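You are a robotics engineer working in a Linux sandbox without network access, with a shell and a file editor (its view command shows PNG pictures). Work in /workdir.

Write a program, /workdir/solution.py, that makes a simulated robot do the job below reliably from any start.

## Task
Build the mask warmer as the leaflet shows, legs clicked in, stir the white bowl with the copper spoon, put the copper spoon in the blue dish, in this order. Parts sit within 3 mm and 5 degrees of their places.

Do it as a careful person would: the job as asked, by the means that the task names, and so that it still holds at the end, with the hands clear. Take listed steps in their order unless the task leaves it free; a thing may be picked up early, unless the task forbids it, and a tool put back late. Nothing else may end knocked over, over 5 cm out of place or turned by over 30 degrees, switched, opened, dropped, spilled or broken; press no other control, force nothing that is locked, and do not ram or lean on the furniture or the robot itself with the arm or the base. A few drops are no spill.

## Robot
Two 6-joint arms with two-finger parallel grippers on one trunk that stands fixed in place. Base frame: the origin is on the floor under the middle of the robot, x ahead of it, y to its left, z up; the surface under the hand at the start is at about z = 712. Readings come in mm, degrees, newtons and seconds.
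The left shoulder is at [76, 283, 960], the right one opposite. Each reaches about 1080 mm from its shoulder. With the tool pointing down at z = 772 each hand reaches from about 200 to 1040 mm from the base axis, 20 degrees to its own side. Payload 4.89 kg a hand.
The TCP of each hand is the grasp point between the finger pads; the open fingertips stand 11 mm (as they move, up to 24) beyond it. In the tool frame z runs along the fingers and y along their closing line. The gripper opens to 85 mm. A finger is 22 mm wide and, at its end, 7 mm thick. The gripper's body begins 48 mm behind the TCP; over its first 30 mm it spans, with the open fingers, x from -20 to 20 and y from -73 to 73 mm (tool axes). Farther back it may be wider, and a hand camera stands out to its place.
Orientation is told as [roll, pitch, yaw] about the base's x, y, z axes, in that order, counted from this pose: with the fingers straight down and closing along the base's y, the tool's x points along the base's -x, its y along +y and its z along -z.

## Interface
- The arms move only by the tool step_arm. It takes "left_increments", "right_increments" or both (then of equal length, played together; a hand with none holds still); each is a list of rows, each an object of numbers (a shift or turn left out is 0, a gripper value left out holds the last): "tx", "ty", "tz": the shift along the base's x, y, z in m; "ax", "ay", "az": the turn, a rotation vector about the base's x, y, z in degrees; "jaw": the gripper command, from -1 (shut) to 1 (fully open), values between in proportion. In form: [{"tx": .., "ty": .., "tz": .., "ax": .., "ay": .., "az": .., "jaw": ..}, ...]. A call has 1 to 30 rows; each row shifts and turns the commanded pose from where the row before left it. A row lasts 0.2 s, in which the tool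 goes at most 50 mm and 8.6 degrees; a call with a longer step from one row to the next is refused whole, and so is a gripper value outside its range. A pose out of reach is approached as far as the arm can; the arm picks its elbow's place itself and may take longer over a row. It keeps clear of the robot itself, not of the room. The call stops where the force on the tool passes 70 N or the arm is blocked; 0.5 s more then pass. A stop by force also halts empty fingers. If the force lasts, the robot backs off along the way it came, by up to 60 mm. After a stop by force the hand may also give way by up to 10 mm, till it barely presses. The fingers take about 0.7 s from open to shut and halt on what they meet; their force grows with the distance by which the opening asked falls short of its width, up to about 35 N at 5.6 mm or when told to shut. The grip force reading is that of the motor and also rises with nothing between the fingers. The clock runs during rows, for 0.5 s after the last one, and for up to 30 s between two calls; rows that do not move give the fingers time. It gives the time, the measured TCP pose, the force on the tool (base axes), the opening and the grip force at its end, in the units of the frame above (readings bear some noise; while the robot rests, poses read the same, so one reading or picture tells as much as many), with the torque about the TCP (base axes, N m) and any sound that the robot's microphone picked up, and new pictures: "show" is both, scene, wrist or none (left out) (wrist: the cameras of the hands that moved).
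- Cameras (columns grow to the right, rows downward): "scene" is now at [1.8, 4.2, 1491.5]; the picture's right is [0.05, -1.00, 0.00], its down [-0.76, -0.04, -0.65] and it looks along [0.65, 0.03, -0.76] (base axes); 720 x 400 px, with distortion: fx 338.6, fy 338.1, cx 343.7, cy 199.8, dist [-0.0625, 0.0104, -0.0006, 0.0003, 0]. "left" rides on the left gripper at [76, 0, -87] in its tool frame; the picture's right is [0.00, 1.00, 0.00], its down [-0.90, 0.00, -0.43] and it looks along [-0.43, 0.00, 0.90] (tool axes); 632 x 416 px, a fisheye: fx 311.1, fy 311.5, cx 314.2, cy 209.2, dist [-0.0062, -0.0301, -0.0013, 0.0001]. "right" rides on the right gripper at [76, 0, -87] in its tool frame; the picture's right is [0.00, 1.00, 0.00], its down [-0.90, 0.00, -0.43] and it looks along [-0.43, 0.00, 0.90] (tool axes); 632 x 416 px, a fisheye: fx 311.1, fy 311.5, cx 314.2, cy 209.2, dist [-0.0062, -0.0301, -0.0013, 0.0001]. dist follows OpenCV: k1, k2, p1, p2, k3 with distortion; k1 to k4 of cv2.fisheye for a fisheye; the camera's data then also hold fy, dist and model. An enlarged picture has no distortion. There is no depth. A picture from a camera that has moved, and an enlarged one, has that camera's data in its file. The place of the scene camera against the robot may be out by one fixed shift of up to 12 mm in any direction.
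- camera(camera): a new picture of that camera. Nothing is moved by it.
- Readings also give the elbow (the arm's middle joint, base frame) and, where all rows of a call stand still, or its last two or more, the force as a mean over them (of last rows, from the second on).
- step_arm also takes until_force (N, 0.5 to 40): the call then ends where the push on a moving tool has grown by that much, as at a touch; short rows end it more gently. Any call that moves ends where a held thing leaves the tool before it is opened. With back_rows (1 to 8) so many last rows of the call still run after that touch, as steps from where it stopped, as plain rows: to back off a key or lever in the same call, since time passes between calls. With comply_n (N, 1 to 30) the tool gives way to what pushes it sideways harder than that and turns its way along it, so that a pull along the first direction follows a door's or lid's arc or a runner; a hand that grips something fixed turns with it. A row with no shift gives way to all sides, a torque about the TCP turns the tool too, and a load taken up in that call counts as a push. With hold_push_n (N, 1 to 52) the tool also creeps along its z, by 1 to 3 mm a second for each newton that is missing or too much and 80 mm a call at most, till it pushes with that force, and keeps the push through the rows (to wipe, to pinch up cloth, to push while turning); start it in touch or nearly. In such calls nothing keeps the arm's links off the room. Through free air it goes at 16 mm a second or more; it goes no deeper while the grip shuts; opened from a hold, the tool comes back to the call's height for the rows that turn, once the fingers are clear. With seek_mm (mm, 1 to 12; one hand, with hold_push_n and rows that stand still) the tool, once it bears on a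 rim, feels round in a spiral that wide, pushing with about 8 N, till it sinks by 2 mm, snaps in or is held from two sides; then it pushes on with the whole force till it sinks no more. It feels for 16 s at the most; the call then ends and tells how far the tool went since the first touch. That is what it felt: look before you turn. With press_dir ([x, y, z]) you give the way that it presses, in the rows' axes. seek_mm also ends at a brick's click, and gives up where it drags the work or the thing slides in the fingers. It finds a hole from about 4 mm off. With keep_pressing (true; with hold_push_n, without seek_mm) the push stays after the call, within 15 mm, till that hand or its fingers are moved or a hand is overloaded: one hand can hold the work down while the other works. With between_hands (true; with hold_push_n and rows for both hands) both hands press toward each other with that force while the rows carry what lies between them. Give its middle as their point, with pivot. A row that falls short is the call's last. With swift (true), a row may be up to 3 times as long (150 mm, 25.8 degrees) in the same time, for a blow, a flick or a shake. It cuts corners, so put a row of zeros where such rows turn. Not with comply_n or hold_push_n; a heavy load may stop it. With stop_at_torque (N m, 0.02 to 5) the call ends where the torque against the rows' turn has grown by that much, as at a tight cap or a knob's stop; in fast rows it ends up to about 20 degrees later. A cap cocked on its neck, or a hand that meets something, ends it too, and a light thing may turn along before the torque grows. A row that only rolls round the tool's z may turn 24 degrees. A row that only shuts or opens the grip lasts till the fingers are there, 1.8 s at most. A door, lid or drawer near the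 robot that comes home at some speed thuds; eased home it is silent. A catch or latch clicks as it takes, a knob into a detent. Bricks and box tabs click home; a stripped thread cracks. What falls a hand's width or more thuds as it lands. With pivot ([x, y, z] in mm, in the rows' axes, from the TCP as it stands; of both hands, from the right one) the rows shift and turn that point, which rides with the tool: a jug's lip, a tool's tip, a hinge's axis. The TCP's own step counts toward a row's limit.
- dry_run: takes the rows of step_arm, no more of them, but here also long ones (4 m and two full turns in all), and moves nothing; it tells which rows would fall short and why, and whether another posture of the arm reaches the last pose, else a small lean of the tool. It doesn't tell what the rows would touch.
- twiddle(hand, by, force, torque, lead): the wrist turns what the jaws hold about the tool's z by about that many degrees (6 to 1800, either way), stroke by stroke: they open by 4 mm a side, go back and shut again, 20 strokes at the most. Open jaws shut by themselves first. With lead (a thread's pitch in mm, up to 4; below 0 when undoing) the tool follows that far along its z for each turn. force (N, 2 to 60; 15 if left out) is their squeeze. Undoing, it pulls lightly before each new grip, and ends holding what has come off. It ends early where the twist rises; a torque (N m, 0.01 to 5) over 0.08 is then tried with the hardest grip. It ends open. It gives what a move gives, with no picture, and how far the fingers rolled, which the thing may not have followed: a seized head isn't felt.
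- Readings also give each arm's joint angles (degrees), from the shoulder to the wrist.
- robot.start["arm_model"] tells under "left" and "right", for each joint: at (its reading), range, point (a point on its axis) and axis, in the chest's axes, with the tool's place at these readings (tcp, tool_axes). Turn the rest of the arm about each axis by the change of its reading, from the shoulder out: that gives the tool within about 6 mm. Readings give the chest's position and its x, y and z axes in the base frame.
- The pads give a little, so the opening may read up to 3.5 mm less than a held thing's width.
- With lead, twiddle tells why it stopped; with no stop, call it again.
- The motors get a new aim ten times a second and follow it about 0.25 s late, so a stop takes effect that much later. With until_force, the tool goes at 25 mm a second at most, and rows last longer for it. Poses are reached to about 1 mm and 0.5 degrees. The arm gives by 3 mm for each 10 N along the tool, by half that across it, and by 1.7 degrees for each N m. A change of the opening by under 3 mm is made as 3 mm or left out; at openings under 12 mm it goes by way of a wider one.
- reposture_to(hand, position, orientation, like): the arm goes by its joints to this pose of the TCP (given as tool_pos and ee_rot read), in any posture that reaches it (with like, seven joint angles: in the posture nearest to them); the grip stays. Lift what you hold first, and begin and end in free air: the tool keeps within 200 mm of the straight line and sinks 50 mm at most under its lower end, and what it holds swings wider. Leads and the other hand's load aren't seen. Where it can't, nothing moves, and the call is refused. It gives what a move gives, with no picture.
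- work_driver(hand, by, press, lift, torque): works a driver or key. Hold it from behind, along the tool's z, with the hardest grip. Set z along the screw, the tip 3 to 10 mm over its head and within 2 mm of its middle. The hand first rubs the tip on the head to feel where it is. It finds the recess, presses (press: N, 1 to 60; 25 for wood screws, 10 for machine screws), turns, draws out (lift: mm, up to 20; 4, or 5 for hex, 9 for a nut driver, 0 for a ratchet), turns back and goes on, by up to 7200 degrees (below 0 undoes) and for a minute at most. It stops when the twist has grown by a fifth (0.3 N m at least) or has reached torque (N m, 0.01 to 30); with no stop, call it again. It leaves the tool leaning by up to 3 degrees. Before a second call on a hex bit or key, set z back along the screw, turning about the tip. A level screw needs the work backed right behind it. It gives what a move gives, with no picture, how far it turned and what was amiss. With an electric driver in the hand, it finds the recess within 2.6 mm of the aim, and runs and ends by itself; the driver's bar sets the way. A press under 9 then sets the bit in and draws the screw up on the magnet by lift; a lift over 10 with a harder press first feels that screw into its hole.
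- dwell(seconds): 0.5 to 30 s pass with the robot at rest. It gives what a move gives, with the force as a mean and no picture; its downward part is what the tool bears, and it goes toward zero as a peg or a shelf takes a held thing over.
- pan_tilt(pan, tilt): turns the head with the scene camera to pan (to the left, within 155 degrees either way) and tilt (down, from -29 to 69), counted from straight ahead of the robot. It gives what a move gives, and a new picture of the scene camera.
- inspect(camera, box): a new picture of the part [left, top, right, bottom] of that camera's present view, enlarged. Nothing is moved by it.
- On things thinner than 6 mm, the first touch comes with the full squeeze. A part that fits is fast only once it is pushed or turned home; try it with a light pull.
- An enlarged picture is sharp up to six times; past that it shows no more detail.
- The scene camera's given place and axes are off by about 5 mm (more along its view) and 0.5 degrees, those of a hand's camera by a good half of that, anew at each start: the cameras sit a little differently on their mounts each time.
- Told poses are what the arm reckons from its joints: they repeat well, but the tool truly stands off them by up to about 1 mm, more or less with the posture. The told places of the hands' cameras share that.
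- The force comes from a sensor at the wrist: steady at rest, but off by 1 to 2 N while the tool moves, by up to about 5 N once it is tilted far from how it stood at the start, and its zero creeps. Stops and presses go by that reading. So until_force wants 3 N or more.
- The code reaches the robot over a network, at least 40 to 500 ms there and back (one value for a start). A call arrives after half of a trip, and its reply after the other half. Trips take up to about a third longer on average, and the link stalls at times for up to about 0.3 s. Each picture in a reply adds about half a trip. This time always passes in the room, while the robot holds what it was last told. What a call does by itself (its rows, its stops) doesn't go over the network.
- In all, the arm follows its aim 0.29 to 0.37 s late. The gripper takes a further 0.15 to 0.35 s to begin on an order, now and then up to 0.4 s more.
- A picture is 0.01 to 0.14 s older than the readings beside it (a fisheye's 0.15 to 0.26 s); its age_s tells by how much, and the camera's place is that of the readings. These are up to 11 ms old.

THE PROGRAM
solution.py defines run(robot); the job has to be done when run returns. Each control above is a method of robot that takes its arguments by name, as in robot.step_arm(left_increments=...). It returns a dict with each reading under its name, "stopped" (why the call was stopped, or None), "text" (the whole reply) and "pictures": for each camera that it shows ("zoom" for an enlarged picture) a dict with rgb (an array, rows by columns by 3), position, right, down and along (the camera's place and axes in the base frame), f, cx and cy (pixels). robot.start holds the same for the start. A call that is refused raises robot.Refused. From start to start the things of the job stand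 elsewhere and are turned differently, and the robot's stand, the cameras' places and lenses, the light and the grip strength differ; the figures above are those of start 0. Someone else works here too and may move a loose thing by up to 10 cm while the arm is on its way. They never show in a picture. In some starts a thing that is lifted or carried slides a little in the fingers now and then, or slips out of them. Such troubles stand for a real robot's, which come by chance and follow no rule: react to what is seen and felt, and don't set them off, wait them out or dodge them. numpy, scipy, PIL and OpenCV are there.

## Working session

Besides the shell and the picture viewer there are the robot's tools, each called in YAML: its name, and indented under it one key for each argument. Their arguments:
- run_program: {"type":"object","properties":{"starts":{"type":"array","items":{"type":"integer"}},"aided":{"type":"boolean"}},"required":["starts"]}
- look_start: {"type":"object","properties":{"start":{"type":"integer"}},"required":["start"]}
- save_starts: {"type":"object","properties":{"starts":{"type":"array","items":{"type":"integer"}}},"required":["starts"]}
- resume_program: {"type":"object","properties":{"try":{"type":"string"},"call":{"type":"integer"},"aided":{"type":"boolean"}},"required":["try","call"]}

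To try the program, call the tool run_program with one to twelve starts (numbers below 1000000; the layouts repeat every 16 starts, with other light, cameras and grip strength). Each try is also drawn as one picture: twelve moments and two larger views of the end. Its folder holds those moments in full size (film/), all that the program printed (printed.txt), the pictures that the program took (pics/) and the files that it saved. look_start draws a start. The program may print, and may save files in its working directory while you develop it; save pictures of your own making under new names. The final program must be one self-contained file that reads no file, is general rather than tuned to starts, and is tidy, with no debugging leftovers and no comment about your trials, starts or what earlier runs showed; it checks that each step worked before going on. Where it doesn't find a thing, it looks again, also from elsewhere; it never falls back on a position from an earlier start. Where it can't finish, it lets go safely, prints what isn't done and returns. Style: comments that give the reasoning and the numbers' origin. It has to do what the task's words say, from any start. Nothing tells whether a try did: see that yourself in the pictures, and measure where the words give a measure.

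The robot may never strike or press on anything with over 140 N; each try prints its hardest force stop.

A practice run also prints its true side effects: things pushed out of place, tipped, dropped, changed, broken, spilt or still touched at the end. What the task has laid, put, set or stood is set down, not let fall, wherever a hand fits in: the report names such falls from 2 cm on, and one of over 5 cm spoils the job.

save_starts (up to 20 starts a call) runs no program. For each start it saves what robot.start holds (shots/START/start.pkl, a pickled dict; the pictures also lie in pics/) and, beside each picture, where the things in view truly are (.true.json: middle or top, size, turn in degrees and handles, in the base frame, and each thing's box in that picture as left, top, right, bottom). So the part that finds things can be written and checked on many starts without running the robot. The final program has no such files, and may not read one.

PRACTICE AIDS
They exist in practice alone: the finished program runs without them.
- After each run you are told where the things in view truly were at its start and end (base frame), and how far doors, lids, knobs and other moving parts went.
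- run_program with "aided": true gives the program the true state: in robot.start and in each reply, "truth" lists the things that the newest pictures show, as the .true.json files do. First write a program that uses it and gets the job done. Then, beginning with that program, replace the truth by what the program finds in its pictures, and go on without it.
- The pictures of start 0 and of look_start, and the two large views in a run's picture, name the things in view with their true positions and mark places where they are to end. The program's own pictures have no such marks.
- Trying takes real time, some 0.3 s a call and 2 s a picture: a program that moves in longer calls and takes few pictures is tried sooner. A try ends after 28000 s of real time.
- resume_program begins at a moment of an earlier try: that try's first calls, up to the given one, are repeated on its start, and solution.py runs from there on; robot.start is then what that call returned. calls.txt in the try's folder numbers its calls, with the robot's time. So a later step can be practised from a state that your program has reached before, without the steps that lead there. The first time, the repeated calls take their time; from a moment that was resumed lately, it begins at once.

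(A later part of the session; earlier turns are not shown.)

```bash
cd /workdir/dev; cat p1_geom.py p2_shapes.py
```

```text
import functools
import itertools

import cv2
import numpy as np
from scipy.ndimage import median_filter
from scipy.optimize import least_squares
from scipy.spatial import Delaunay, KDTree
from scipy.spatial.transform import Rotation


# ------------------------------------------------------------------ poses
# A pose is a 4x4 matrix, in mm, in the base frame unless it is said otherwise.

TABLE = 712.0
UP = np.array([0.0, 0.0, 1.0])
inv = np.linalg.inv
norm = np.linalg.norm


def turn(vector):
    """Rotation matrix of a rotation vector in degrees."""
    return Rotation.from_rotvec(np.asarray(vector, float), degrees=True).as_matrix()


def turn_vector(R):
    return Rotation.from_matrix(R[:3, :3]).as_rotvec(degrees=True)


def pose(place=(0, 0, 0), R=np.eye(3)):
    T = np.eye(4)
    T[:3, :3], T[:3, 3] = R, place
    return T


def flat(x, y, z, yaw=0.0):
    return pose((x, y, z), turn(yaw * UP))


def raised(T, height):
    return pose(height * UP) @ T


def nudged(T, d):
    """T shifted by d[:3] and turned about its own origin by d[3:] (degrees)."""
    return pose(T[:3, 3] + d[:3], turn(d[3:]) @ T[:3, :3])


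def about(T, point, axis):
    """The nudge that turns T about an axis through a point."""
    return np.concatenate([np.cross(np.radians(axis), T[:3, 3] - point), axis])


def apply(T, points):
    return np.asarray(points, float) @ T[:3, :3].T + T[:3, 3]


def heading(vector):
    return np.degrees(np.arctan2(vector[1], vector[0]))


def tilt(T):
    """Angle between a part's own up and the vertical."""
    return np.degrees(np.arccos(np.clip(T[2, 2], -1, 1)))


def apart(A, B):
    """Level distance between two poses."""
    return norm(A[:2, 3] - B[:2, 3])


def wrap(angle, period=360):
    return (angle + period / 2) % period - period / 2


# ------------------------------------------------------------------ shapes
# The parts are found by their edges, which hold up under any light. Each shape has its
# origin in the middle of its underside. The sizes were measured in enlarged pictures.

def line(*corners, step=3.0):
    """Points along a chain of corners, each with its direction."""
    rows = []
    for a, b in itertools.pairwise(np.array(corners, float)):
        count = max(1, round(norm(b - a) / step))
        share = (np.arange(count)[:, None] + 0.5) / count
        rows.append(np.hstack([a + share * (b - a), np.tile((b - a) / norm(b - a), (count, 1))]))
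    return np.vstack(rows)


def circle(radius, z, x=0.0, y=0.0):
    a = np.linspace(0, 2 * np.pi, int(np.clip(3 * radius, 20, 90)), endpoint=False)
    c, s = np.cos(a), np.sin(a)
    return np.column_stack([x + radius * c, y + radius * s, z + 0 * a, -s, c, 0 * a])


def oblong(x, y, z, corner=0.0):
    """A rectangle of these half sizes with rounded corners."""
    angles = np.radians(np.linspace(0, 90, 5 if corner else 1))
    ring = [(sx * (x - corner) + corner * np.cos(a + k * np.pi / 2),
             sy * (y - corner) + corner * np.sin(a + k * np.pi / 2), z)
            for k, (sx, sy) in enumerate([(1, 1), (-1, 1), (-1, -1), (1, -1)]) for a in angles]
    return line(*ring, ring[0])


class Box:
    def __init__(self, low, high):
        self.low, self.high = np.minimum(low, high), np.maximum(low, high)

    def crossed(self, start, way):
        a, b = (self.low - start) / way, (self.high - start) / way
        enter, leave = np.minimum(a, b).max(1), np.maximum(a, b).min(1)
        return np.maximum(enter, 0) < np.minimum(leave, 1)

    def points(self):
        """Points on its faces, closer together than a leg is thick."""
        ticks = [np.linspace(a, b, int((b - a) / 9) + 2) for a, b in zip(self.low, self.high)]
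        grid = np.stack(np.meshgrid(*ticks), -1).reshape(-1, 3)
        return grid[((grid == self.low) | (grid == self.high)).any(1)]


class Tube:
    """An upright tube, solid if its inner radius is 0."""

    def __init__(self, inner, outer, low, high):
        self.inner, self.outer, self.low, self.high = inner, outer, low, high

    def crossed(self, start, way):
        ends = np.clip((np.array([[self.low], [self.high]]) - start[:, 2]) / way[:, 2], 0, 1)
        first, last = ends.min(0), ends.max(0)
        nearest = -(start[:, :2] * way[:, :2]).sum(1) / (way[:, :2] ** 2).sum(1)
        radii = [norm(start[:, :2] + t[:, None] * way[:, :2], axis=1)
                 for t in (first, last, np.clip(nearest, first, last))]
        return (first < last) & (radii[2] < self.outer) & (np.maximum(*radii[:2]) >= self.inner)

    def points(self):
        return np.vstack([circle(self.outer, z)[:, :3] for z in (self.low, self.high)])


class Shape:
    """edges: points with directions. solids: what hides edges. walls: round walls, whose outline
    depends on the viewpoint, as (radius, z) below and above. period: the turn after which it
    looks the same (0 if round). colour: a test that should hold at the points of patch, and not
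    at those of halo. least: the share of its edges that shows under any light."""

    def __init__(self, name, edges, solids=(), walls=(), period=0, colour=None, patch=None, halo=(), least=0.6):
        self.name, self.edges = name, np.vstack(edges)
        self.solids, self.walls, self.period, self.least = solids, walls, period, least
        self.colour, self.patch, self.halo = colour, patch, np.reshape(halo, (-1, 3))
        self.radius = norm(self.edges[:, :2], axis=1).max()
        self.points = np.vstack([self.edges[::3, :3], *(solid.points() for solid in solids)])
        self.height = self.points[:, 2].max()
        self.size = norm(self.points - self.height / 2 * UP, axis=1).max()

    def middle(self, T):
        return apply(T, self.height / 2 * UP)

    def outline(self, T, eye):
        """The edges as seen from the point eye, in the shape's own frame."""
        eye = apply(inv(T), eye)
        rows = [self.edges]
        for (r0, z0), (r1, z1) in self.walls:
            slope = (r1 - r0) / (z1 - z0)
            reach = (r0 + slope * (eye[2] - z0)) / max(norm(eye[:2]), 1e-6)
            if abs(reach) < 1:
                for side in (-1, 1):
                    a = np.arctan2(eye[1], eye[0]) + side * np.arccos(reach)
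                    out = np.array([np.cos(a), np.sin(a), 0])
                    rows.append(line(r0 * out + z0 * UP, r1 * out + z1 * UP, step=2.0))
        return np.vstack(rows)


class Bowl(Shape):
    def outline(self, T, eye):
        """Its oil stays level. White on white shows no edge, so its lip counts only where the
        ground lies behind it, and the shoulder inside its lip only where the oil does."""
        eye = apply(inv(T), eye)
        lip, shoulder, oil, foot = circle(61.4, 63.2), circle(52.8, 56.3), circle(48.8, OIL), circle(50.3, 2.3)
        oil[:, 2] -= oil[:, :2] @ T[2, :2]

        def before(ring, other):
            share = (other[0, 2] - eye[2]) / (ring[0, 2] - eye[2])
            return norm(eye[:2] + share * (ring[:, :2] - eye[:2]), axis=1) < other[0, 0]

        return np.vstack([lip[~before(lip, foot)], shoulder[before(shoulder, circle(48, OIL))], oil, foot])


def disc(inner, outer, z):
    return np.vstack([circle(r, z)[::3, :3] for r in np.linspace(inner, outer, 3)])


def stripes(a, b, *sides):
    """Points from a to b, set off along y by each of the sides."""
    return np.vstack([line(a, b)[:, :3] + (0, side, 0) for side in sides])


# Colours are told against the table around the thing, which takes the light's own colour out:
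# how much lighter, redder (red over green) and yellower (green over blue), in logarithms.
def glass_red(light, red, yellow):
    return (light < -0.2) & (red > 0.26)


def wax(light, red, yellow):
    return (light > 0.02) & (red < 0.09) & (yellow - red > 0.08)


def golden(light, red, yellow):
    return yellow > 0.3


def blue(light, red, yellow):
    return (light > -0.3) & (red + yellow < -0.3)


def slate(light, red, yellow):
    return (light < -0.1) & (red + yellow < -0.15)


def walnut(light, red, yellow):
    return (light < -0.2) & (red > 0)


def copper(light, red, yellow):
    return red > 0.11


SOCKETS = [(x, y) for x in (-52, 52) for y in (-52, 52)]
SLOTS = [(x, 0) for x in (-75, -25, 25, 75)]
BASE = Shape("base", [oblong(75, 75, 20), circle(25, 20)] + [circle(4.5, 20, *s) for s in SOCKETS],
             [Box((-74, -74, 0), (74, 74, 19.5))], period=90,
             colour=slate, patch=disc(35, 65, 20))
BLOCK = Shape("leg block", [oblong(100, 25, 20)], [Box((-99, -24, 0), (99, 24, 19.5))], period=180,
              colour=walnut, patch=oblong(92, 18, 20)[::2, :3], least=0.5)
CUP = Shape("cup", [circle(24, 30), circle(21, 30), circle(24, 0)], [Tube(21.5, 23.5, 0, 29.5)],
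            [((24, 0), (24, 30))], colour=glass_red, patch=disc(17, 22, 30))
CANDLE = Shape("candle", [circle(18.9, 39.3), circle(18.9, 1)], [Tube(0, 18.4, 0, 39)],
               [((19, 1), (19, 39))], colour=wax, patch=disc(5, 14, 40))
LEG = Shape("leg", [circle(7, 11), circle(7, 76.8), circle(3, 77.5), circle(1.2, 89.5)[::2]],
            [Tube(0, 3.5, 0, 11), Tube(0, 6.7, 11, 76.8), Tube(0, 2.7, 77, 85.8)],
            [((7, 11), (7, 76.8)), ((3, 77), (3, 85.8)), ((3, 85.8), (1.2, 89.5))], colour=golden, least=0.65,
            patch=stripes((0, 0, 15), (0, 0, 73), -3, 3), halo=stripes((0, 0, 15), (0, 0, 73), -14, 14))
PLATE = Shape("plate", [oblong(70, 70, 5), circle(20, 5), circle(55.5, 18.5), circle(53.5, 16)]
              + [circle(4, 5, *s) for s in SOCKETS],
              [Box((-69, -69, 0), (69, 69, 4.5)), Tube(54.5, 57.5, 5, 17.5)], period=90)
OIL = 23.3
BOWL = Bowl("bowl", [circle(61.4, 63.2), circle(48.8, OIL), circle(50.3, 0)],
            [Tube(0, 49.5, 1, 20), Tube(51, 53, 20, 40), Tube(53.2, 56, 40, 56), Tube(57, 60.5, 59.5, 62)],
            colour=golden, patch=disc(30, 44, OIL), least=0.55)
DISH = Shape("dish", [oblong(106, 36, 12, 20)], [Box((-100, -30, 0), (100, 30, 3))], period=180,
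             colour=blue, patch=oblong(80, 15, 5)[::2, :3])
# One side of the spoon, from the end of its handle to the tip of its bowl: x, half width, z.
SPOON_SIDE = np.array([
    (-87.5, 0, 2.3), (-86, 3, 2.3), (-83, 5.7, 2.3), (-78, 6.3, 2.8), (-64, 5.9, 5.4), (-44, 4.9, 9), (-24, 3.7, 12.6),
    (-4, 2.8, 15.5), (16, 2.3, 15.5), (26, 2.3, 11.3), (35, 2.8, 8.4), (37.4, 8, 8.8), (43.5, 13.3, 9), (52.4, 16.2, 9),
    (62, 16.5, 9), (73, 14, 8.6), (82, 8.8, 8.5), (86, 4, 8.5), (87.5, 0, 8.3)])
SPOON = Shape("spoon", [line(*SPOON_SIDE), line(*SPOON_SIDE * (1, -1, 1))], period=360, colour=copper,
              patch=np.vstack([stripes((-75, 0, 4), (0, 0, 15), 0), disc(4, 11, 6) + (60, 0, 0)]),
              halo=np.vstack([stripes((-75, 0, 4), (20, 0, 10), -15, 15), stripes((45, 0, 8), (75, 0, 8), -26, 26)]))

# A leg that has fallen lies on its side, and the spoon may lie face down, on its neck and its tip.
ON_ITS_SIDE = pose((-44, 0, 7), turn((0, 90, 0)))
FACE_DOWN = pose((0, 0, 17.5), turn((0, 6.5, 0)) @ turn((180, 0, 0)))
LYING_LEG = Shape("lying leg", [oblong(33, 7, 7)], period=180, colour=golden,
                  patch=apply(ON_ITS_SIDE, LEG.patch), halo=stripes((-27, 0, 7), (27, 0, 7), -14, 14))
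# Dropped in the bowl, it lies from the far wall over the near lip, at about 30 degrees.
PROPPED = pose((0, 0, 40), turn((0, 30, 0)))
PROPPED_SPOON = Shape("propped spoon", [line(*apply(PROPPED, SPOON_SIDE * (1, side, 1))) for side in (-1, 1)],
                      period=360, colour=copper, patch=apply(PROPPED, SPOON.patch))
# Where a part may come to rest: the outline to search for, the part's poses in that outline's
# frame, and heights over the table. The base and the block are 20 mm high, their holes end at
# 9 mm, and what lies on the legs is at about 95 mm.
LANDINGS = {CUP: [(CUP, [pose()], (0, 15))], CANDLE: [(CANDLE, [pose()], (0, 20))],
            LEG: [(LYING_LEG, [ON_ITS_SIDE], (0, 10, 20)), (LEG, [pose()], (9,))],
            PLATE: [(PLATE, [pose()], (0, 95))], BOWL: [(BOWL, [pose()], (0, 95))],
            SPOON: [(SPOON, [pose(), FACE_DOWN], (0, 20)), (PROPPED_SPOON, [PROPPED, PROPPED @ FACE_DOWN], (95,))]}
# The room that the finished warmer takes up over its base, with 5 mm to spare.
WARMER = [Box((-75, -75, 0), (75, 75, 96)), Tube(0, 66, 0, 160)]


def landings(shape):
    return LANDINGS.get(shape, [(shape, [pose()], (0,))])


def fingertip(gap):
    """How far the fingertips stand beyond the TCP: the linkage swings them on an arc."""
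    return np.interp(gap, [0, 14, 25, 37, 48, 60, 85], [23.9, 24.4, 24.0, 22.8, 21.2, 18.8, 11.1])


def hand_solids(gap):
    """The gripper in the tool frame, a little oversize, for masking it in its camera's pictures."""
    tip, half = fingertip(gap), gap / 2
    solids = [Box((-40, -48, -260), (40, 48, -62))]
    for s in (-1, 1):
        solids += [Box((-13, s * (half - 0.7), tip - 40), (13, s * (half + 10), tip + 2)),
                   Box((-11, s * half, tip - 40), (11, s * (half + 17), tip - 5)),
                   Box((-21, s * (half - 1), tip - 60), (21, s * (half + 24), tip - 38)),
                   Box((-21, s * 5, -85), (21, s * (67 + gap / 9), tip - 56))]
    return solids


@functools.cache
def hand_points(gap):
    """Points all over the gripper and the housing of its camera, in the tool frame."""
    return np.vstack([box.points() for box in [*hand_solids(gap), Box((45, -24, -125), (102, 24, -70))]])
```

```bash
cd /workdir/dev; cat p3_vision.py p4_arm.py
```

```text
# ------------------------------------------------------------------ pictures

class View:
    """A picture with its camera. blockers: (pose, solids) of what rides with that camera."""

    def __init__(self, picture, blockers=()):
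        self.picture, self.blockers = picture, list(blockers)
        axes = np.column_stack([picture[k] for k in ("right", "down", "along")])
        self.camera = pose(picture["position"], axes)

    def logs(self):
        """In logarithms an edge is as strong in shade as in the sun; the 20 keeps the grain down."""
        return np.log(cv2.GaussianBlur(np.float32(self.picture["rgb"]), (0, 0), 0.8) + 20)

    def project(self, points):
        c = self.picture
        x, y, z = np.moveaxis(apply(inv(self.camera), points), -1, 0)
        if c.get("model") == "fisheye":
            r = np.hypot(x, y) + 1e-9
            a = np.arctan2(r, z)
            scale = np.where(a < 1.05, a * np.polyval([*c["dist"][::-1], 1], a * a), 9) / r
        else:
            scale = 1 / np.maximum(z, 1e-3)
            if c.get("model") == "radial":
                # Only for aiming enlargements, so the tiny tangential terms are left out.
                scale = scale * np.polyval([c["dist"][1], c["dist"][0], 1], (x * x + y * y) * scale ** 2)
        return np.stack([c["f"] * x * scale + c["cx"], c.get("fy", c["f"]) * y * scale + c["cy"]], -1)

    def inside(self, pixels, border=3):
        return ((pixels >= border) & (pixels < np.array(self.picture["rgb"].shape[1::-1]) - border)).all(-1)

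    def sees(self, points, blockers=()):
        """Which points are in the picture and not behind one of the solids."""
        eye = self.camera[:3, 3]
        seen = self.inside(self.project(points))
        starts = points + 0.8 * (eye - points) / norm(eye - points, axis=1, keepdims=True)
        for T, solids in [*self.blockers, *blockers]:
            start = apply(inv(T), starts)
            way = apply(inv(T), eye) - start + 1e-7
            for solid in solids:
                seen &= ~solid.crossed(start, way)
        return seen

    def pixel(self, point):
        """The size of a pixel at that point, in mm."""
        return norm(point - self.camera[:3, 3]) / self.picture["f"]

    def tints(self):
        """Each pixel's lightness, redness and yellowness against the median of the 30 cm around it."""
        cell = max(4.0, 20 * self.picture["f"] / (self.camera[2, 3] - TABLE))
        coarse = cv2.resize(self.logs, None, fx=1 / cell, fy=1 / cell, interpolation=cv2.INTER_AREA)
        around = cv2.resize(median_filter(coarse, (15, 15, 1)), self.logs.shape[1::-1])
        return (self.logs - around) @ np.float32([[1 / 3, 1, 0], [1 / 3, -1, 1], [1 / 3, 0, -1]])

    def tinted(self, colour, points):
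        """Which of these points (rows by columns of them) pass that colour test."""
        pixels = self.project(points)
        return colour(*np.moveaxis(sample(self.tints, pixels), -1, 0)) & self.inside(pixels)


def stitched(tiles):
    """One picture from enlargements that share their camera's place and axes."""
    f = tiles[0]["f"]
    corners = np.vstack([(np.array([(0, 0), t["rgb"].shape[1::-1]]) - (t["cx"], t["cy"])) * f / t["f"]
                         for t in tiles])
    (left, top), (width, height) = corners.min(0), np.ptp(corners, axis=0).astype(int)
    rgb = np.zeros((height, width, 3), np.uint8)
    for t in tiles:
        k = f / t["f"]
        shift = np.array([[k, 0, -left - k * t["cx"]], [0, k, -top - k * t["cy"]]])
        cv2.warpAffine(np.uint8(t["rgb"]), shift, (width, height), rgb, borderMode=cv2.BORDER_TRANSPARENT)
    return dict(tiles[0], rgb=rgb, fy=f, cx=-left, cy=-top)


def sample(image, pixels):
    return cv2.remap(image, np.clip(pixels, -9, 9999).astype(np.float32), None, cv2.INTER_LINEAR,
                     borderMode=cv2.BORDER_REPLICATE)


def edge_matches(view, shape, T, window, others=()):
    """For each visible edge point of the shape at T, the picture's edge within window mm of it.
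    Gives the points (shape frame), the edges' pixels, their normals, and whether one was found."""
    rows = shape.outline(T, view.camera[:3, 3])
    rows = rows[view.sees(apply(T, rows[:, :3]), [(T, shape.solids), *others])]
    if not len(rows):
        return np.zeros((0, 3)), np.zeros((0, 2)), np.zeros((0, 2)), np.zeros(0, bool)
    pixels = view.project(apply(T, rows[:, :3]))
    along = view.project(apply(T, rows[:, :3] + 0.1 * rows[:, 3:])) - pixels
    along /= norm(along, axis=1, keepdims=True) + 1e-12
    normal = along[:, ::-1] * (1, -1)
    span = max(2.0, window / view.pixel(T[:3, 3]))
    offsets = np.arange(-np.ceil(span) - 2, np.ceil(span) + 2.1, 0.5)
    across = pixels[:, None] + offsets[:, None] * normal[:, None]
    profile = np.mean([sample(view.logs, across + k * along[:, None]) for k in (-1.5, 0, 1.5)], 0)
    slope = norm(profile[:, 2:] - profile[:, :-2], axis=2)
    before, here, after, offsets = slope[:, :-2], slope[:, 1:-1], slope[:, 2:], offsets[2:-2]
    # The table's grain and soft shadows stay under 0.02 a pixel. Of several edges a strong,
    # near one is taken.
    peak = (here >= before) & (here > after) & (here > 0.02) & (abs(offsets) <= span)
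    merit = peak * np.sqrt(here) * np.exp(-(offsets / span) ** 2)
    index = np.arange(len(rows)), merit.argmax(1)
    curve = np.minimum(before[index] - 2 * here[index] + after[index], -1e-9)
    offset = offsets[index[1]] + np.clip(0.25 * (before[index] - after[index]) / curve, -0.5, 0.5)
    found = merit.max(1) > 0
    # Where the picture is burnt out, a missing edge tells nothing.
    keep = found | (profile[:, profile.shape[1] // 2].max(1) < np.log(252 + 20))
    return rows[keep, :3], (pixels + offset[:, None] * normal)[keep], normal[keep], found[keep]


def misses(view, T, matches):
    """How far, in pixels, the shape at T lies from the edges that were matched."""
    points, edges, normal, found = matches
    return ((view.project(apply(T, points[found])) - edges[found]) * normal[found]).sum(1)


def agreement(views, shape, T, others=()):
    """The share of the shape's visible edge points that lie on an edge, and their number."""
    close = count = 0
    for view in views:
        matches = edge_matches(view, shape, T, 1.0, others)
        close += np.sum(abs(misses(view, T, matches)) < max(1.2, 0.5 / view.pixel(T[:3, 3])))
        count += len(matches[0])
    return close / max(1, count), count


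def fit(views, shape, T, freedom, others=(), windows=(4, 2, 1, 1)):
    """Draws the shape from T onto the edges in one or more views. freedom holds the ways in which
    it may move, one a row, each as long as such a move is likely to be."""
    freedom = np.array(freedom, float)
    x, unit = np.zeros(len(freedom)), np.eye(len(freedom))
    for window in windows:
        matched = [(view, edge_matches(view, shape, nudged(T, x @ freedom), window, others),
                    max(0.6, window / 4 / view.pixel(T[:3, 3]))) for view in views]
        for _ in range(3):
            miss, *moved = [np.concatenate([misses(view, P, matches) / scale for view, matches, scale in matched])
                            for P in (nudged(T, (x + d) @ freedom) for d in (0, *0.01 * unit))]
            slopes = (moved - miss) / 0.01
            # Stray edges count less. Neighbours err alike, so all together count as 20 readings.
            weights = 20 / max(20, len(miss)) / (1 + miss ** 2)
            x -= np.linalg.solve(slopes * weights @ slopes.T + unit, slopes * weights @ miss + x)
    return nudged(T, x @ freedom)


def wide_fit(views, shape, T, freedom, others=(), stride=1.0, enough=1.0):
    """fit draws the shape over no more than some 3 mm, so it is begun anew at strides to either side
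    along each freedom, till enough of the edges agree or that makes no clear difference any more."""
    T = fit(views, shape, T, freedom, others)
    share = agreement(views, shape, T, others)[0]
    while share < enough:
        tries = [fit(views, shape, nudged(T, k * stride * np.array(way)), freedom, others)
                 for way in freedom for k in (-3, -2, -1, 0, 1, 2, 3)]
        shares = [agreement(views, shape, other, others)[0] for other in tries]
        if max(shares) < share + 0.04:
            break
        T, share = tries[np.argmax(shares)], max(shares)
    return T


# Freedoms: a thing that stands slides and turns. A camera that is off along its view also shows
# it too high or too low, and one that has fallen may be tilted as well.
SLIDES = np.diag([6, 6, 0, 0, 0, 5])[[0, 1, 5]]
FLOATS = np.vstack([SLIDES, (0, 0, 7, 0, 0, 0)])


def tumbles(shape, T):
    return [*np.diag([5] * 6)[:3], *(about(T, shape.middle(T), 6 * axis) for axis in np.eye(3))]


def colour_share(view, shape, T, others=()):
    if shape.colour is None:
        return 1.0
    shares = []
    for points in (apply(T, shape.patch), apply(T, shape.halo)):
        points = points[view.sees(points, others)]
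        shares.append(view.tinted(shape.colour, points[None]).mean() if len(points) else 0.0)
    return shares[0] - shares[1]


def foot_first(views, T):
    """A lying leg's pose the right way round: its foot is brass, and the pin on its top is steel."""
    foot, pin = (np.mean([sample(view.tints, view.project(apply(T, [[(0, 0, z) for z in heights]])))[..., 2]
                          for view in views]) for heights in (range(2, 6), range(82, 86)))
    print('   ends', round(foot,2), round(pin,2)) #DBG
    return T if foot > pin else T @ pose((0, 0, 88), turn((180, 0, 0)))


def search(view, shape, centre, reach, cell, count=4):
    """The likeliest poses of a shape that stands at the height of centre, within reach of it.
    The picture is redrawn as a plan at each height where the shape has edges, and the edges of
    the plan are matched against the shape's, at every place and turn."""
    rim = int(norm(shape.halo[:, :2], axis=1).max(initial=shape.radius) / cell) + 2
    ticks = np.arange(-int(reach / cell) - rim, int(reach / cell) + rim + 1) * cell
    grid = np.stack([*np.meshgrid(ticks, ticks), np.zeros((len(ticks),) * 2)], -1) + centre
    rows = shape.edges[(shape.edges[:, 2] > 1.5)]
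    levels = np.round(rows[:, 2] / 4)
    smooth = cv2.GaussianBlur(view.logs, (0, 0), max(0.3, 0.35 * cell / view.pixel(centre)))
    plans = {}
    for level in np.unique(levels):
        pixels = view.project(grid + rows[levels == level, 2].mean() * UP)
        dy, dx = np.gradient(sample(smooth, pixels), axis=(0, 1))
        # Directions as doubled angles, so that light-to-dark and dark-to-light count alike;
        # the strength levels off, so that a faint whole outline beats a bright piece of one.
        weight = view.inside(pixels) / ((dx * dx + dy * dy).sum(2) + 0.04 ** 2)
        plans[level] = [cv2.GaussianBlur(np.float32(weight * part.sum(2)), (0, 0), 0.8)
                        for part in (dx * dx - dy * dy, 2 * dx * dy)]
    if shape.colour:
        tinted = np.float32(view.tinted(shape.colour, grid + shape.patch[:, 2].mean() * UP))

    def match(plan, points, values):
        stamp = np.zeros((2 * rim + 1,) * 2, np.float32)
        cells = np.round(points[:, :2] / cell).astype(int) + rim
        np.add.at(stamp, (cells[:, 1], cells[:, 0]), values)
        return cv2.matchTemplate(plan, stamp, cv2.TM_CCORR)

    yaws = np.arange(0, shape.period or 1, np.degrees(2 * cell / shape.radius) if shape.period else 1)
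    best, best_yaw = -np.inf, 0.0
    for yaw in yaws:
        R = turn(yaw * UP)
        doubled = 2 * (np.arctan2(rows[:, 4], rows[:, 3]) + np.radians(yaw + 90))
        score = sum(match(plan, rows[levels == level, :3] @ R.T, wave(doubled[levels == level]) / len(rows))
                    for level, pair in plans.items() for plan, wave in zip(pair, (np.cos, np.sin)))
        if shape.colour:
            inner, outer = (match(tinted, p @ R.T, 1 / max(1, len(p))) for p in (shape.patch, shape.halo))
            score = score * (0.3 + 0.7 * np.maximum(inner - outer, 0))
        best, best_yaw = np.maximum(score, best), np.where(score > best, yaw, best_yaw)
    places = grid[rim:-rim, rim:-rim]
    found = []
    for _ in range(count):
        index = np.unravel_index(best.argmax(), best.shape)
        found.append((float(best[index]), flat(*places[index], best_yaw[index])))
        best[norm(places - places[index], axis=2) < 0.4 * shape.radius] = -np.inf
    return found



# ------------------------------------------------------------------ the arm

DOWN = np.diag([-1.0, 1.0, -1.0])
# From arm_model: where the left arm's first two axes cross.
SHOULDER = np.array([60.0, 420.0, 960.0])


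class Trouble(Exception):
    """A step did not go as it should."""


def tool(yaw, lean=(0, 0)):
    """The tool's axes: leant about its own level x and y, and then turned about the vertical."""
    return turn(yaw * UP) @ turn((*lean, 0)) @ DOWN


def posture(T):
    """For the left tool at T: the arm's direction, the span from its shoulder to its wrist, and
    the last joint's angle. The lengths are those of arm_model."""
    wrist = T[:3, 3] - 242 * T[:3, 2] - SHOULDER
    azimuth = np.arctan2(wrist[1], wrist[0]) + np.arcsin(min(1, 134 / norm(wrist[:2])))
    side = np.array([-np.sin(azimuth), np.cos(azimuth), 0])
    link = np.cross(T[:3, 2], side)
    link /= norm(link)
    roll = heading((-link @ T[:3, 0], -link @ T[:3, 1]))
    return np.degrees(azimuth), norm(wrist + 134 * side - 100 * link), roll


def within_reach(T, margin=22):
    """The arm is straight at 817 mm and its last joint ends at 175 degrees; both get a margin."""
    _, span, roll = posture(T)
    return span < 817 - margin and abs(roll) < 169


def drawn_in(T):
    """T, shifted toward the shoulder if the arm would have to be all but straight for it."""
    azimuth, span, _ = posture(T)
    return pose(turn(azimuth * UP) @ (min(0, 1.1 * (807 - span)), 0, 0)) @ T


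def route(start, goal, step):
    """Poses from start to goal that begin and end gently, no more than step mm and 7 degrees apart.
    Yaw and lean change apart from each other, so a level load stays level, and the yaw goes the
    way round that the last joint can follow."""
    ends = []
    for T in (start, goal):
        _, _, z, w = Rotation.from_matrix(T[:3, :3] @ DOWN).as_quat()
        azimuth, _, roll = posture(T)
        yaw = azimuth + roll + wrap(2 * heading((w, z)) - azimuth - roll)
        ends.append(np.array([*T[:3, 3], yaw, *turn_vector(turn(-yaw * UP) @ T[:3, :3] @ DOWN)[:2]]))
    change = ends[1] - ends[0]
    count = int(1.5 * max(norm(change[:3]) / step, norm(change[3:]) / 7)) + 1
    shares = np.arange(1, count + 1) / count
    return [pose(p[:3], tool(p[3], p[4:])) for p in ends[0] + np.outer(shares ** 2 * (3 - 2 * shares), change)]


class Arm:
    def __init__(self, robot, side):
        self.robot, self.side, self.reply = robot, side, robot.start

    @property
    def pose(self):
        R = Rotation.from_euler("xyz", self.reply[f"{self.side}_ee_rot"], degrees=True).as_matrix()
        return pose(self.reply[f"{self.side}_tool_pos"], R @ DOWN)

    @property
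    def gap(self):
        return self.reply[f"{self.side}_grip_width"]

    def play(self, rows, **options):
        """Plays the rows and tells why they were stopped, if they were."""
        for first in range(0, len(rows), 30):
            self.reply = self.robot.step_arm(**{f"{self.side}_increments": rows[first:first + 30]}, **options)
            if self.reply["stopped"]:
                break
        return self.reply["stopped"]

    def rows(self, poses):
        """Rows are counted from the measured pose, which also makes up for sag and backlash."""
        steps = [(*(b[:3, 3] - a[:3, 3]) / 1000, *turn_vector(b[:3, :3] @ a[:3, :3].T))
                 for a, b in itertools.pairwise([self.pose, *poses])]
        return [dict(zip(("tx", "ty", "tz", "ax", "ay", "az"), map(float, step))) for step in steps]

    def follow(self, poses):
        """Goes through free air. The still rows let the arm come to rest for a picture."""
        for _ in range(2):
            stopped = self.play(self.rows(poses) + [{}, {}])
            if stopped:
                raise Trouble(stopped)
            if norm(self.pose[:3, 3] - poses[-1][:3, 3]) < 3:
                return
            poses = route(self.pose, poses[-1], 15)
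        raise Trouble("the arm fell short of its aim")

    def move(self, goal, step=40):
        self.follow(route(self.pose, goal, step))

    def creep(self, goal, step, force):
        """Goes straight to goal at step mm a row, and tells whether a touch ended that early."""
        change = goal[:3, 3] - self.pose[:3, 3]
        count = int(norm(change) / step) + 1
        poses = [pose(self.pose[:3, 3] + change * (k + 1) / count, self.pose[:3, :3]) for k in range(count)]
        stopped = self.play(self.rows(poses) + [{}], until_force=force)
        if stopped and "left the tool" in stopped:
            raise Trouble(stopped)
        return bool(stopped)

    def push(self, force, **options):
        """Pushes straight down, and tells whether something was heard to snap in."""
        self.play([{}] * 6, hold_push_n=force, press_dir=[0, 0, -1], **options)
        return "heard: snap" in self.reply["text"]

    def ease_off(self):
        """Takes back a push, which leaves the aim about half a millimetre too deep for each newton."""
        for _ in range(3):
            force = self.reply[f"{self.side}_ft_force"][2]
            if force > 2.5:
                self.play([{"tz": force * 0.48 / 2000}] * 2 + [{}, {}])

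    def open(self, gap):
        """Sets the fingers gap mm apart; 0 shuts them with their whole force."""
        self.play([{"jaw": gap / 42.5 - 1}, {}])
```

```bash
cd /workdir/dev; cat p5_world.py
```

```text
# ------------------------------------------------------------------ what stands where

# Beside the robot and high up, where the arms hide nothing of the table from the head.
PARK = {"left": (450, 540, 1150), "right": (330, -620, 1150)}
# From this far, the fingertips stay over the top of the leaflet, which stands 270 mm high.
OVER_ALL = 440


class Thing:
    """A thing's pose is kept relative to what carries it (another thing, the arm, or None for the
    table), so that it goes along when that moves. One that is doubtful may lie any way."""

    def __init__(self, shape, T, support=None):
        self.shape, self.doubtful = shape, False
        self.put(T, support)

    def put(self, T, support):
        self.support, self.local = support, inv(support.pose) @ T if support else T

    @property
    def pose(self):
        return self.support.pose @ self.local if self.support else self.local

    @property
    def middle(self):
        return self.shape.middle(self.pose)

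    @property
    def points(self):
        return apply(self.pose, self.shape.points)

    @property
    def top(self):
        return self.points[:, 2].max()

    def seen_at(self, T):
        """Takes over a pose from a picture: of the turns that look alike, the nearest to the old one."""
        turned = heading((inv(self.pose) @ T)[:, 0])
        alike = turned - wrap(turned, self.shape.period) if self.shape.period else turned
        self.put(T @ flat(0, 0, 0, -alike), self.support)


class Cell:
    """The arm, the cameras and all that is known about the things on the table."""

    def __init__(self, robot):
        self.robot, self.arm = robot, Arm(robot, "left")
        self.things, self.table, self.ground = [], TABLE, []
        self.lens = View(robot.start["pictures"]["left"])
        self.mount = inv(self.arm.pose) @ self.lens.camera
        self.mount_error, self.calibrated = np.zeros(6), False

    @property
    def load(self):
        return next((t for t in self.things if t.support is self.arm), None)

    @property
    def standing(self):
        """The freedom of a thing that stands, in the pictures of the hand's camera."""
        return SLIDES if self.calibrated else FLOATS

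    def solids(self, but=()):
        return [(t.pose, t.shape.solids) for t in self.things if t not in but and (t.support or not t.doubtful)]

    # -------------------------------------------------------------- moving

    def bulk(self, gap):
        """Points that outline the hand and its load, in the tool frame."""
        load = [apply(self.load.local, self.load.shape.points)] if self.load else []
        return np.vstack([hand_points(gap), *load])

    def covered(self, points, height, but, planned=()):
        """Whether one of the points is inside a thing, or has one within that height over it.
        planned: poses and solids of things that are yet to come."""
        return any(solid.crossed(apply(inv(P), points), np.tile(height * P[2, :3] + 1e-7, (len(points), 1))).any()
                   for P, solids in [*self.solids(but), *planned] for solid in solids)

    def clear(self, T, gap, but, planned=()):
        """Whether the hand can come straight down to T. Its fingertips may touch what is under them."""
        points = apply(raised(T, 5), hand_points(gap))
        return points[:, 2].min() > self.table and not self.covered(points, 200, but, planned)

    def safe_height(self, T):
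        """The height of the TCP at which the hand and its load, near T, pass 18 mm over each thing
        that they come within 25 mm of. The table's other odds and ends are not known; they get 35 mm."""
        points = apply(T, self.bulk(self.arm.gap)[::5])
        floor = np.full(len(points), self.table + 35)
        for thing in self.things:
            if thing is not self.load:
                spread = norm(thing.points[:, :2] - thing.middle[:2], axis=1).max()
                near = norm(points[:, :2] - thing.middle[:2], axis=1) < spread + 25
                floor[near] = np.maximum(floor[near], thing.top)
        return T[2, 3] + (floor + 18 - points[:, 2]).max()

    def travel(self, goal):
        """Goes up, across and down to goal, no higher than it takes to clear the things on the way."""
        step = 40 if not self.load else 22 if self.load.shape is BOWL else 32
        start = self.arm.pose
        height = max(max(T[2, 3], self.safe_height(T)) for T in [start, *route(start, goal, 25)])
        stops = [start, *(raised(T, height - T[2, 3]) for T in (start, goal)), goal]
        self.arm.follow([drawn_in(T) for a, b in itertools.pairwise(stops) for T in route(a, b, step)])

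    # -------------------------------------------------------------- seeing

    def aimed(self, picture=None, hand=None):
        """A view of the hand's camera, put right by the mount's error. Without a picture it only
        tells what would be seen."""
        hand = self.arm.pose if hand is None else hand
        view = View(picture or self.lens.picture, [(hand, hand_solids(self.arm.gap))])
        told = view.camera if picture else hand @ self.mount
        view.camera = nudged(told, (self.mount_error.reshape(2, 3) @ hand[:3, :3].T).ravel())
        return view

    def look(self, point, radius):
        """A picture of all within radius of a point: enlarged, unless that needs the whole view."""
        view = self.aimed()
        size = np.array(view.picture["rgb"].shape[1::-1])
        half = max(55, int(radius / view.pixel(point)))
        if half > 140:
            return self.aimed(self.robot.camera(camera="left")["pictures"]["left"])
        x, y = np.clip(view.project(point), half, size - half).astype(int).tolist()
        reply = self.robot.inspect(camera="left", box=[x - half, y - half, x + half, y + half])
        return self.aimed(reply["pictures"]["zoom"])

    def overview(self):
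        """The table from the head, with the arm out of the way, in four enlarged quarters."""
        self.travel(pose(PARK["left"], DOWN))
        whole = View(self.robot.start["pictures"]["scene"])
        pixels = whole.project([(x, y, self.table) for x in (270, 700, 1150) for y in (-520, 0, 560)])
        size = whole.picture["rgb"].shape[1::-1]
        xs, ys = np.linspace(np.clip(pixels.min(0), 0, size), np.clip(pixels.max(0), 0, size), 3).T.astype(int)
        boxes = [[int(v) for v in (xs[i], ys[j], xs[i + 1], ys[j + 1])] for i in (0, 1) for j in (0, 1)]
        return View(stitched([self.robot.inspect(camera="scene", box=b)["pictures"]["zoom"] for b in boxes]))

    def guesses(self, overview, shape):
        """Where the overview suggests that a thing stands, the likeliest place first."""
        found = search(overview, shape, np.array([700, 0, self.table]), 480, 2.5 if shape.period else 2, 6)
        # The head's camera may be a centimetre off, so the match is judged with the height left free.
        merits = [score * agreement([overview], shape, wide_fit([overview], shape, T, FLOATS, (), 0.3, 0.75))[0]
                  * (not self.covered([shape.middle(T)], 0, ())) for score, T in found]
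        return [found[i][1] for i in np.argsort(merits)[::-1]]

    def viewpoint(self, point, distance, roll=0):
        """A pose of the hand that shows the point from that distance, leaning no more than the
        reach asks for. With a load the point is looked at beside it, and only the spoon may lean."""
        azimuth = posture(pose(point, DOWN))[0]
        if self.load and self.load.shape is not SPOON:
            sight = (-0.1, -np.clip(self.load.local[1, 3] / 130, -0.4, 0.4), 0.92)
            level = turn(heading(self.load.pose[:, 0]) * UP) @ self.load.local[:3, :3].T
            options = [turn(yaw * UP) @ level for yaw in sorted(range(-180, 180, 20), key=abs)]
        else:
            sight = (-0.25, 0.25, 0.93) if self.load else (-0.37, 0, 0.93)
            options = [turn(turn(azimuth * UP) @ (0, -lean, 0)) @ tool(azimuth + roll) for lean in range(0, 50, 5)]
        for R in options:
            T = pose(point - R @ (distance * np.array(sight) + self.mount[:3, 3]), R)
            T = raised(T, max(0, self.safe_height(T) - T[2, 3]))
            if within_reach(T):
                return T
        raise Trouble("it is out of reach")

    def visit(self, point, radius, distance, roll=0):
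        self.travel(self.viewpoint(point, distance, roll))
        return self.look(point, radius)

    def recognise(self, views, thing, T, freedom, stride=0.3, enough=0.8):
        """The thing's pose near T, or None if the pictures don't bear it out."""
        others = self.solids(but=[thing])
        T = wide_fit(views, thing.shape, T, freedom, others, stride, enough)
        share, count = agreement(views, thing.shape, T, others)
        return T if count >= 25 and share > thing.shape.least else None

    def merit(self, views, thing, T):
        """How well the pictures show a thing at T: 0 where another thing is, and 0 for the wrong
        colour, unless nearly all edges agree. (Colours are told against the table, so they are
        less sure on other ground.) What is mostly hidden counts less."""
        shape, others = thing.shape, self.solids(but=[thing])
        share, count = agreement(views, shape, T, others)
        merit = share * count / (count + 25)
        coloured = merit > 0.75 or max(colour_share(view, shape, T, others) for view in views) > 0.12
        return merit if coloured and not self.covered([shape.middle(T)], 0, [thing]) else 0

    def confirm(self, thing):
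        """Checks from here that a thing is about where it was, and notes its exact place."""
        T = self.recognise([self.look(thing.middle, thing.shape.size + 20)], thing, thing.pose, SLIDES)
        if T is not None:
            thing.seen_at(T)
        return T is not None

    def spot(self, thing):
        """Looks for a thing that stands within 35 mm of where it is expected."""
        shape, place = thing.shape, thing.pose[:3, 3]
        view = self.visit(thing.middle, shape.radius + 50, OVER_ALL)
        for _, guess in search(view, shape, place, 35, 1.4, 2):
            T = self.recognise([view], thing, guess, self.standing)
            if T is not None and self.merit([view], thing, T):
                thing.seen_at(raised(T, place[2] - T[2, 3]))
                return True
        return False

    def stations(self, thing):
        """Where to look for a lost thing, how far around, and with what roll of the hand: at its
        last place, then as far as it may have rolled or been moved, then where the head suggests."""
        yield from ((thing.middle[:2], reach, roll) for reach, roll in ((60, 0), (200, 0), (200, 80), (200, -80)))
        if not self.load:
            overview = self.overview()
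            for outline, _, _ in landings(thing.shape):
                yield from ((T[:2, 3], 200, 0) for T in self.guesses(overview, outline)[:2])

    def suspects(self, view, thing, point, reach):
        """Poses near a point of the table in which the picture may show the thing: each with the
        freedom that it has, and a handicap, since a pose that is free to tilt always fits a bit better."""
        shape, others = thing.shape, self.solids(but=[thing])
        for outline, rests, levels in landings(shape):
            for level in levels:
                guesses = search(view, outline, np.array([*point, self.table + level]), reach, 1.2 + reach / 250)
                for T in (guess @ rest for _, guess in guesses for rest in rests):
                    ways = [(self.standing, 0), (tumbles(shape, T), 0.12)]
                    for freedom, handicap in ways if shape in LANDINGS else ways[:1]:
                        yield fit([view], shape, T, freedom, others), freedom, handicap

    def seek(self, thing):
        """Finds a thing whichever way it lies. What one picture suggests has to hold from another
        side before the hand goes near. Two near pictures then tell its height and its tilt."""
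        shape, tried = thing.shape, []

        def ranked(views, suspects):
            merits = [(self.merit(views, thing, s[0]) - s[2], s) for s in suspects if s[0] is not None]
            print('   ranked', shape.name, len(views), [(round(float(m),2), _p(s[0])) for m,s in sorted(merits,key=lambda m:-m[0])[:3]]) #DBG
            return [suspect for merit, suspect in sorted(merits, key=lambda m: -m[0]) if merit > 0.3]

        def borne_out(views, suspects):
            return ranked(views, [(self.recognise(views, thing, s[0], s[1]), *s[1:]) for s in suspects])

        for point, reach, roll in self.stations(thing):
            view = self.visit(np.array([*point, self.table]), reach + shape.size, OVER_ALL, roll)
            suspects = ranked([view], [s for s in self.suspects(view, thing, point, reach)
                                       if all(norm(shape.middle(s[0]) - place) > 15 for place in tried)])
            if not suspects:
                continue
            tried.append(shape.middle(suspects[0][0]))
            suspects = [s for s in suspects if norm(shape.middle(s[0]) - tried[-1]) < 50][:8]
            rolls = roll - np.copysign(80, roll), roll
            if not borne_out([self.visit(tried[-1], shape.size + 25, OVER_ALL, rolls[0])], suspects):
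                continue
            views = [self.visit(tried[-1], shape.size + 25, 240, roll) for roll in rolls[not self.calibrated:]]
            for T, _, _ in borne_out(views, suspects):
                if shape not in LANDINGS:
                    return thing.seen_at(raised(T, self.table - T[2, 3]))
                return thing.put(foot_first(views, T) if shape is LEG and tilt(T) > 50 else T, None)
        raise Trouble(f"the {shape.name} was not found")

    def locate(self, thing):
        """What stands on another thing has moved with it; but the plate and the bowl hide theirs."""
        if not self.load:
            self.arm.open(85)
        if thing.support and thing.shape not in (PLATE, BOWL):
            self.locate(thing.support)
            found = self.confirm(thing) or self.spot(thing)
        else:
            found = not thing.doubtful and self.spot(thing)
        if not found:
            self.seek(thing)
        thing.doubtful = tilt(thing.pose) > 20
        self.ground.append(thing.points[:, :2])

    def calibrate(self, base):
        """The hand's camera sits up to 7 mm off its told place, mostly along its view. Seen with the
        hand turned three ways, the base is in one place only for the right error of the mount."""
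        self.mount_error = np.zeros(6)
        shots = []
        for roll in (-90, 0, 90):
            view = self.visit(apply(base.pose, (0, 0, BASE.height)), 120, 260, roll)
            T = search(view, BASE, base.pose[:3, 3], 30, 1.5, 1)[0][1]
            T = self.recognise([view], base, T, np.diag([10, 10, 6, 0.4, 0.4, 3]))
            if T is None:
                raise Trouble("the base was not where it had been")
            base.seen_at(T)
            shots.append((view.picture, self.arm.pose, edge_matches(view, BASE, base.pose, 1)))
            base.seen_at(flat(*T[:2, 3], self.table, heading(T[:, 0])))

        def residuals(x):
            self.mount_error = x[:6] * (2, 2, 5, 0.3, 0.3, 0.3)
            T = nudged(base.pose, x[6:] @ SLIDES)
            return np.concatenate([x, *(misses(self.aimed(p, hand), T, m) / 8 for p, hand, m in shots)])

        x = least_squares(residuals, np.zeros(9), loss="soft_l1").x
        if np.percentile(8 * abs(residuals(x)), 80) > 2:
            raise Trouble("the base moved while it was measured")
        base.seen_at(nudged(base.pose, x[6:] @ SLIDES))
        self.calibrated = True

    def feel_table(self, base):
        """One view can't tell a height from the camera's error along its view, so the shut
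        fingertips touch the top of the base, between its recess and its edge."""
        spot = apply(base.pose, (50, 0, BASE.height))
        goal = pose(spot + fingertip(0) * UP, tool(posture(pose(spot, DOWN))[0]))
        self.arm.open(0)
        self.travel(raised(goal, 20))
        if not self.arm.creep(raised(goal, -15), 2, 4):
            raise Trouble("the base was not felt")
        step = self.arm.pose[2, 3] - goal[2, 3]
        self.table += step
        for thing in self.things:
            if not thing.support:
                thing.put(raised(thing.pose, step), None)
        self.arm.move(raised(self.arm.pose, 30))
        self.arm.open(85)
```

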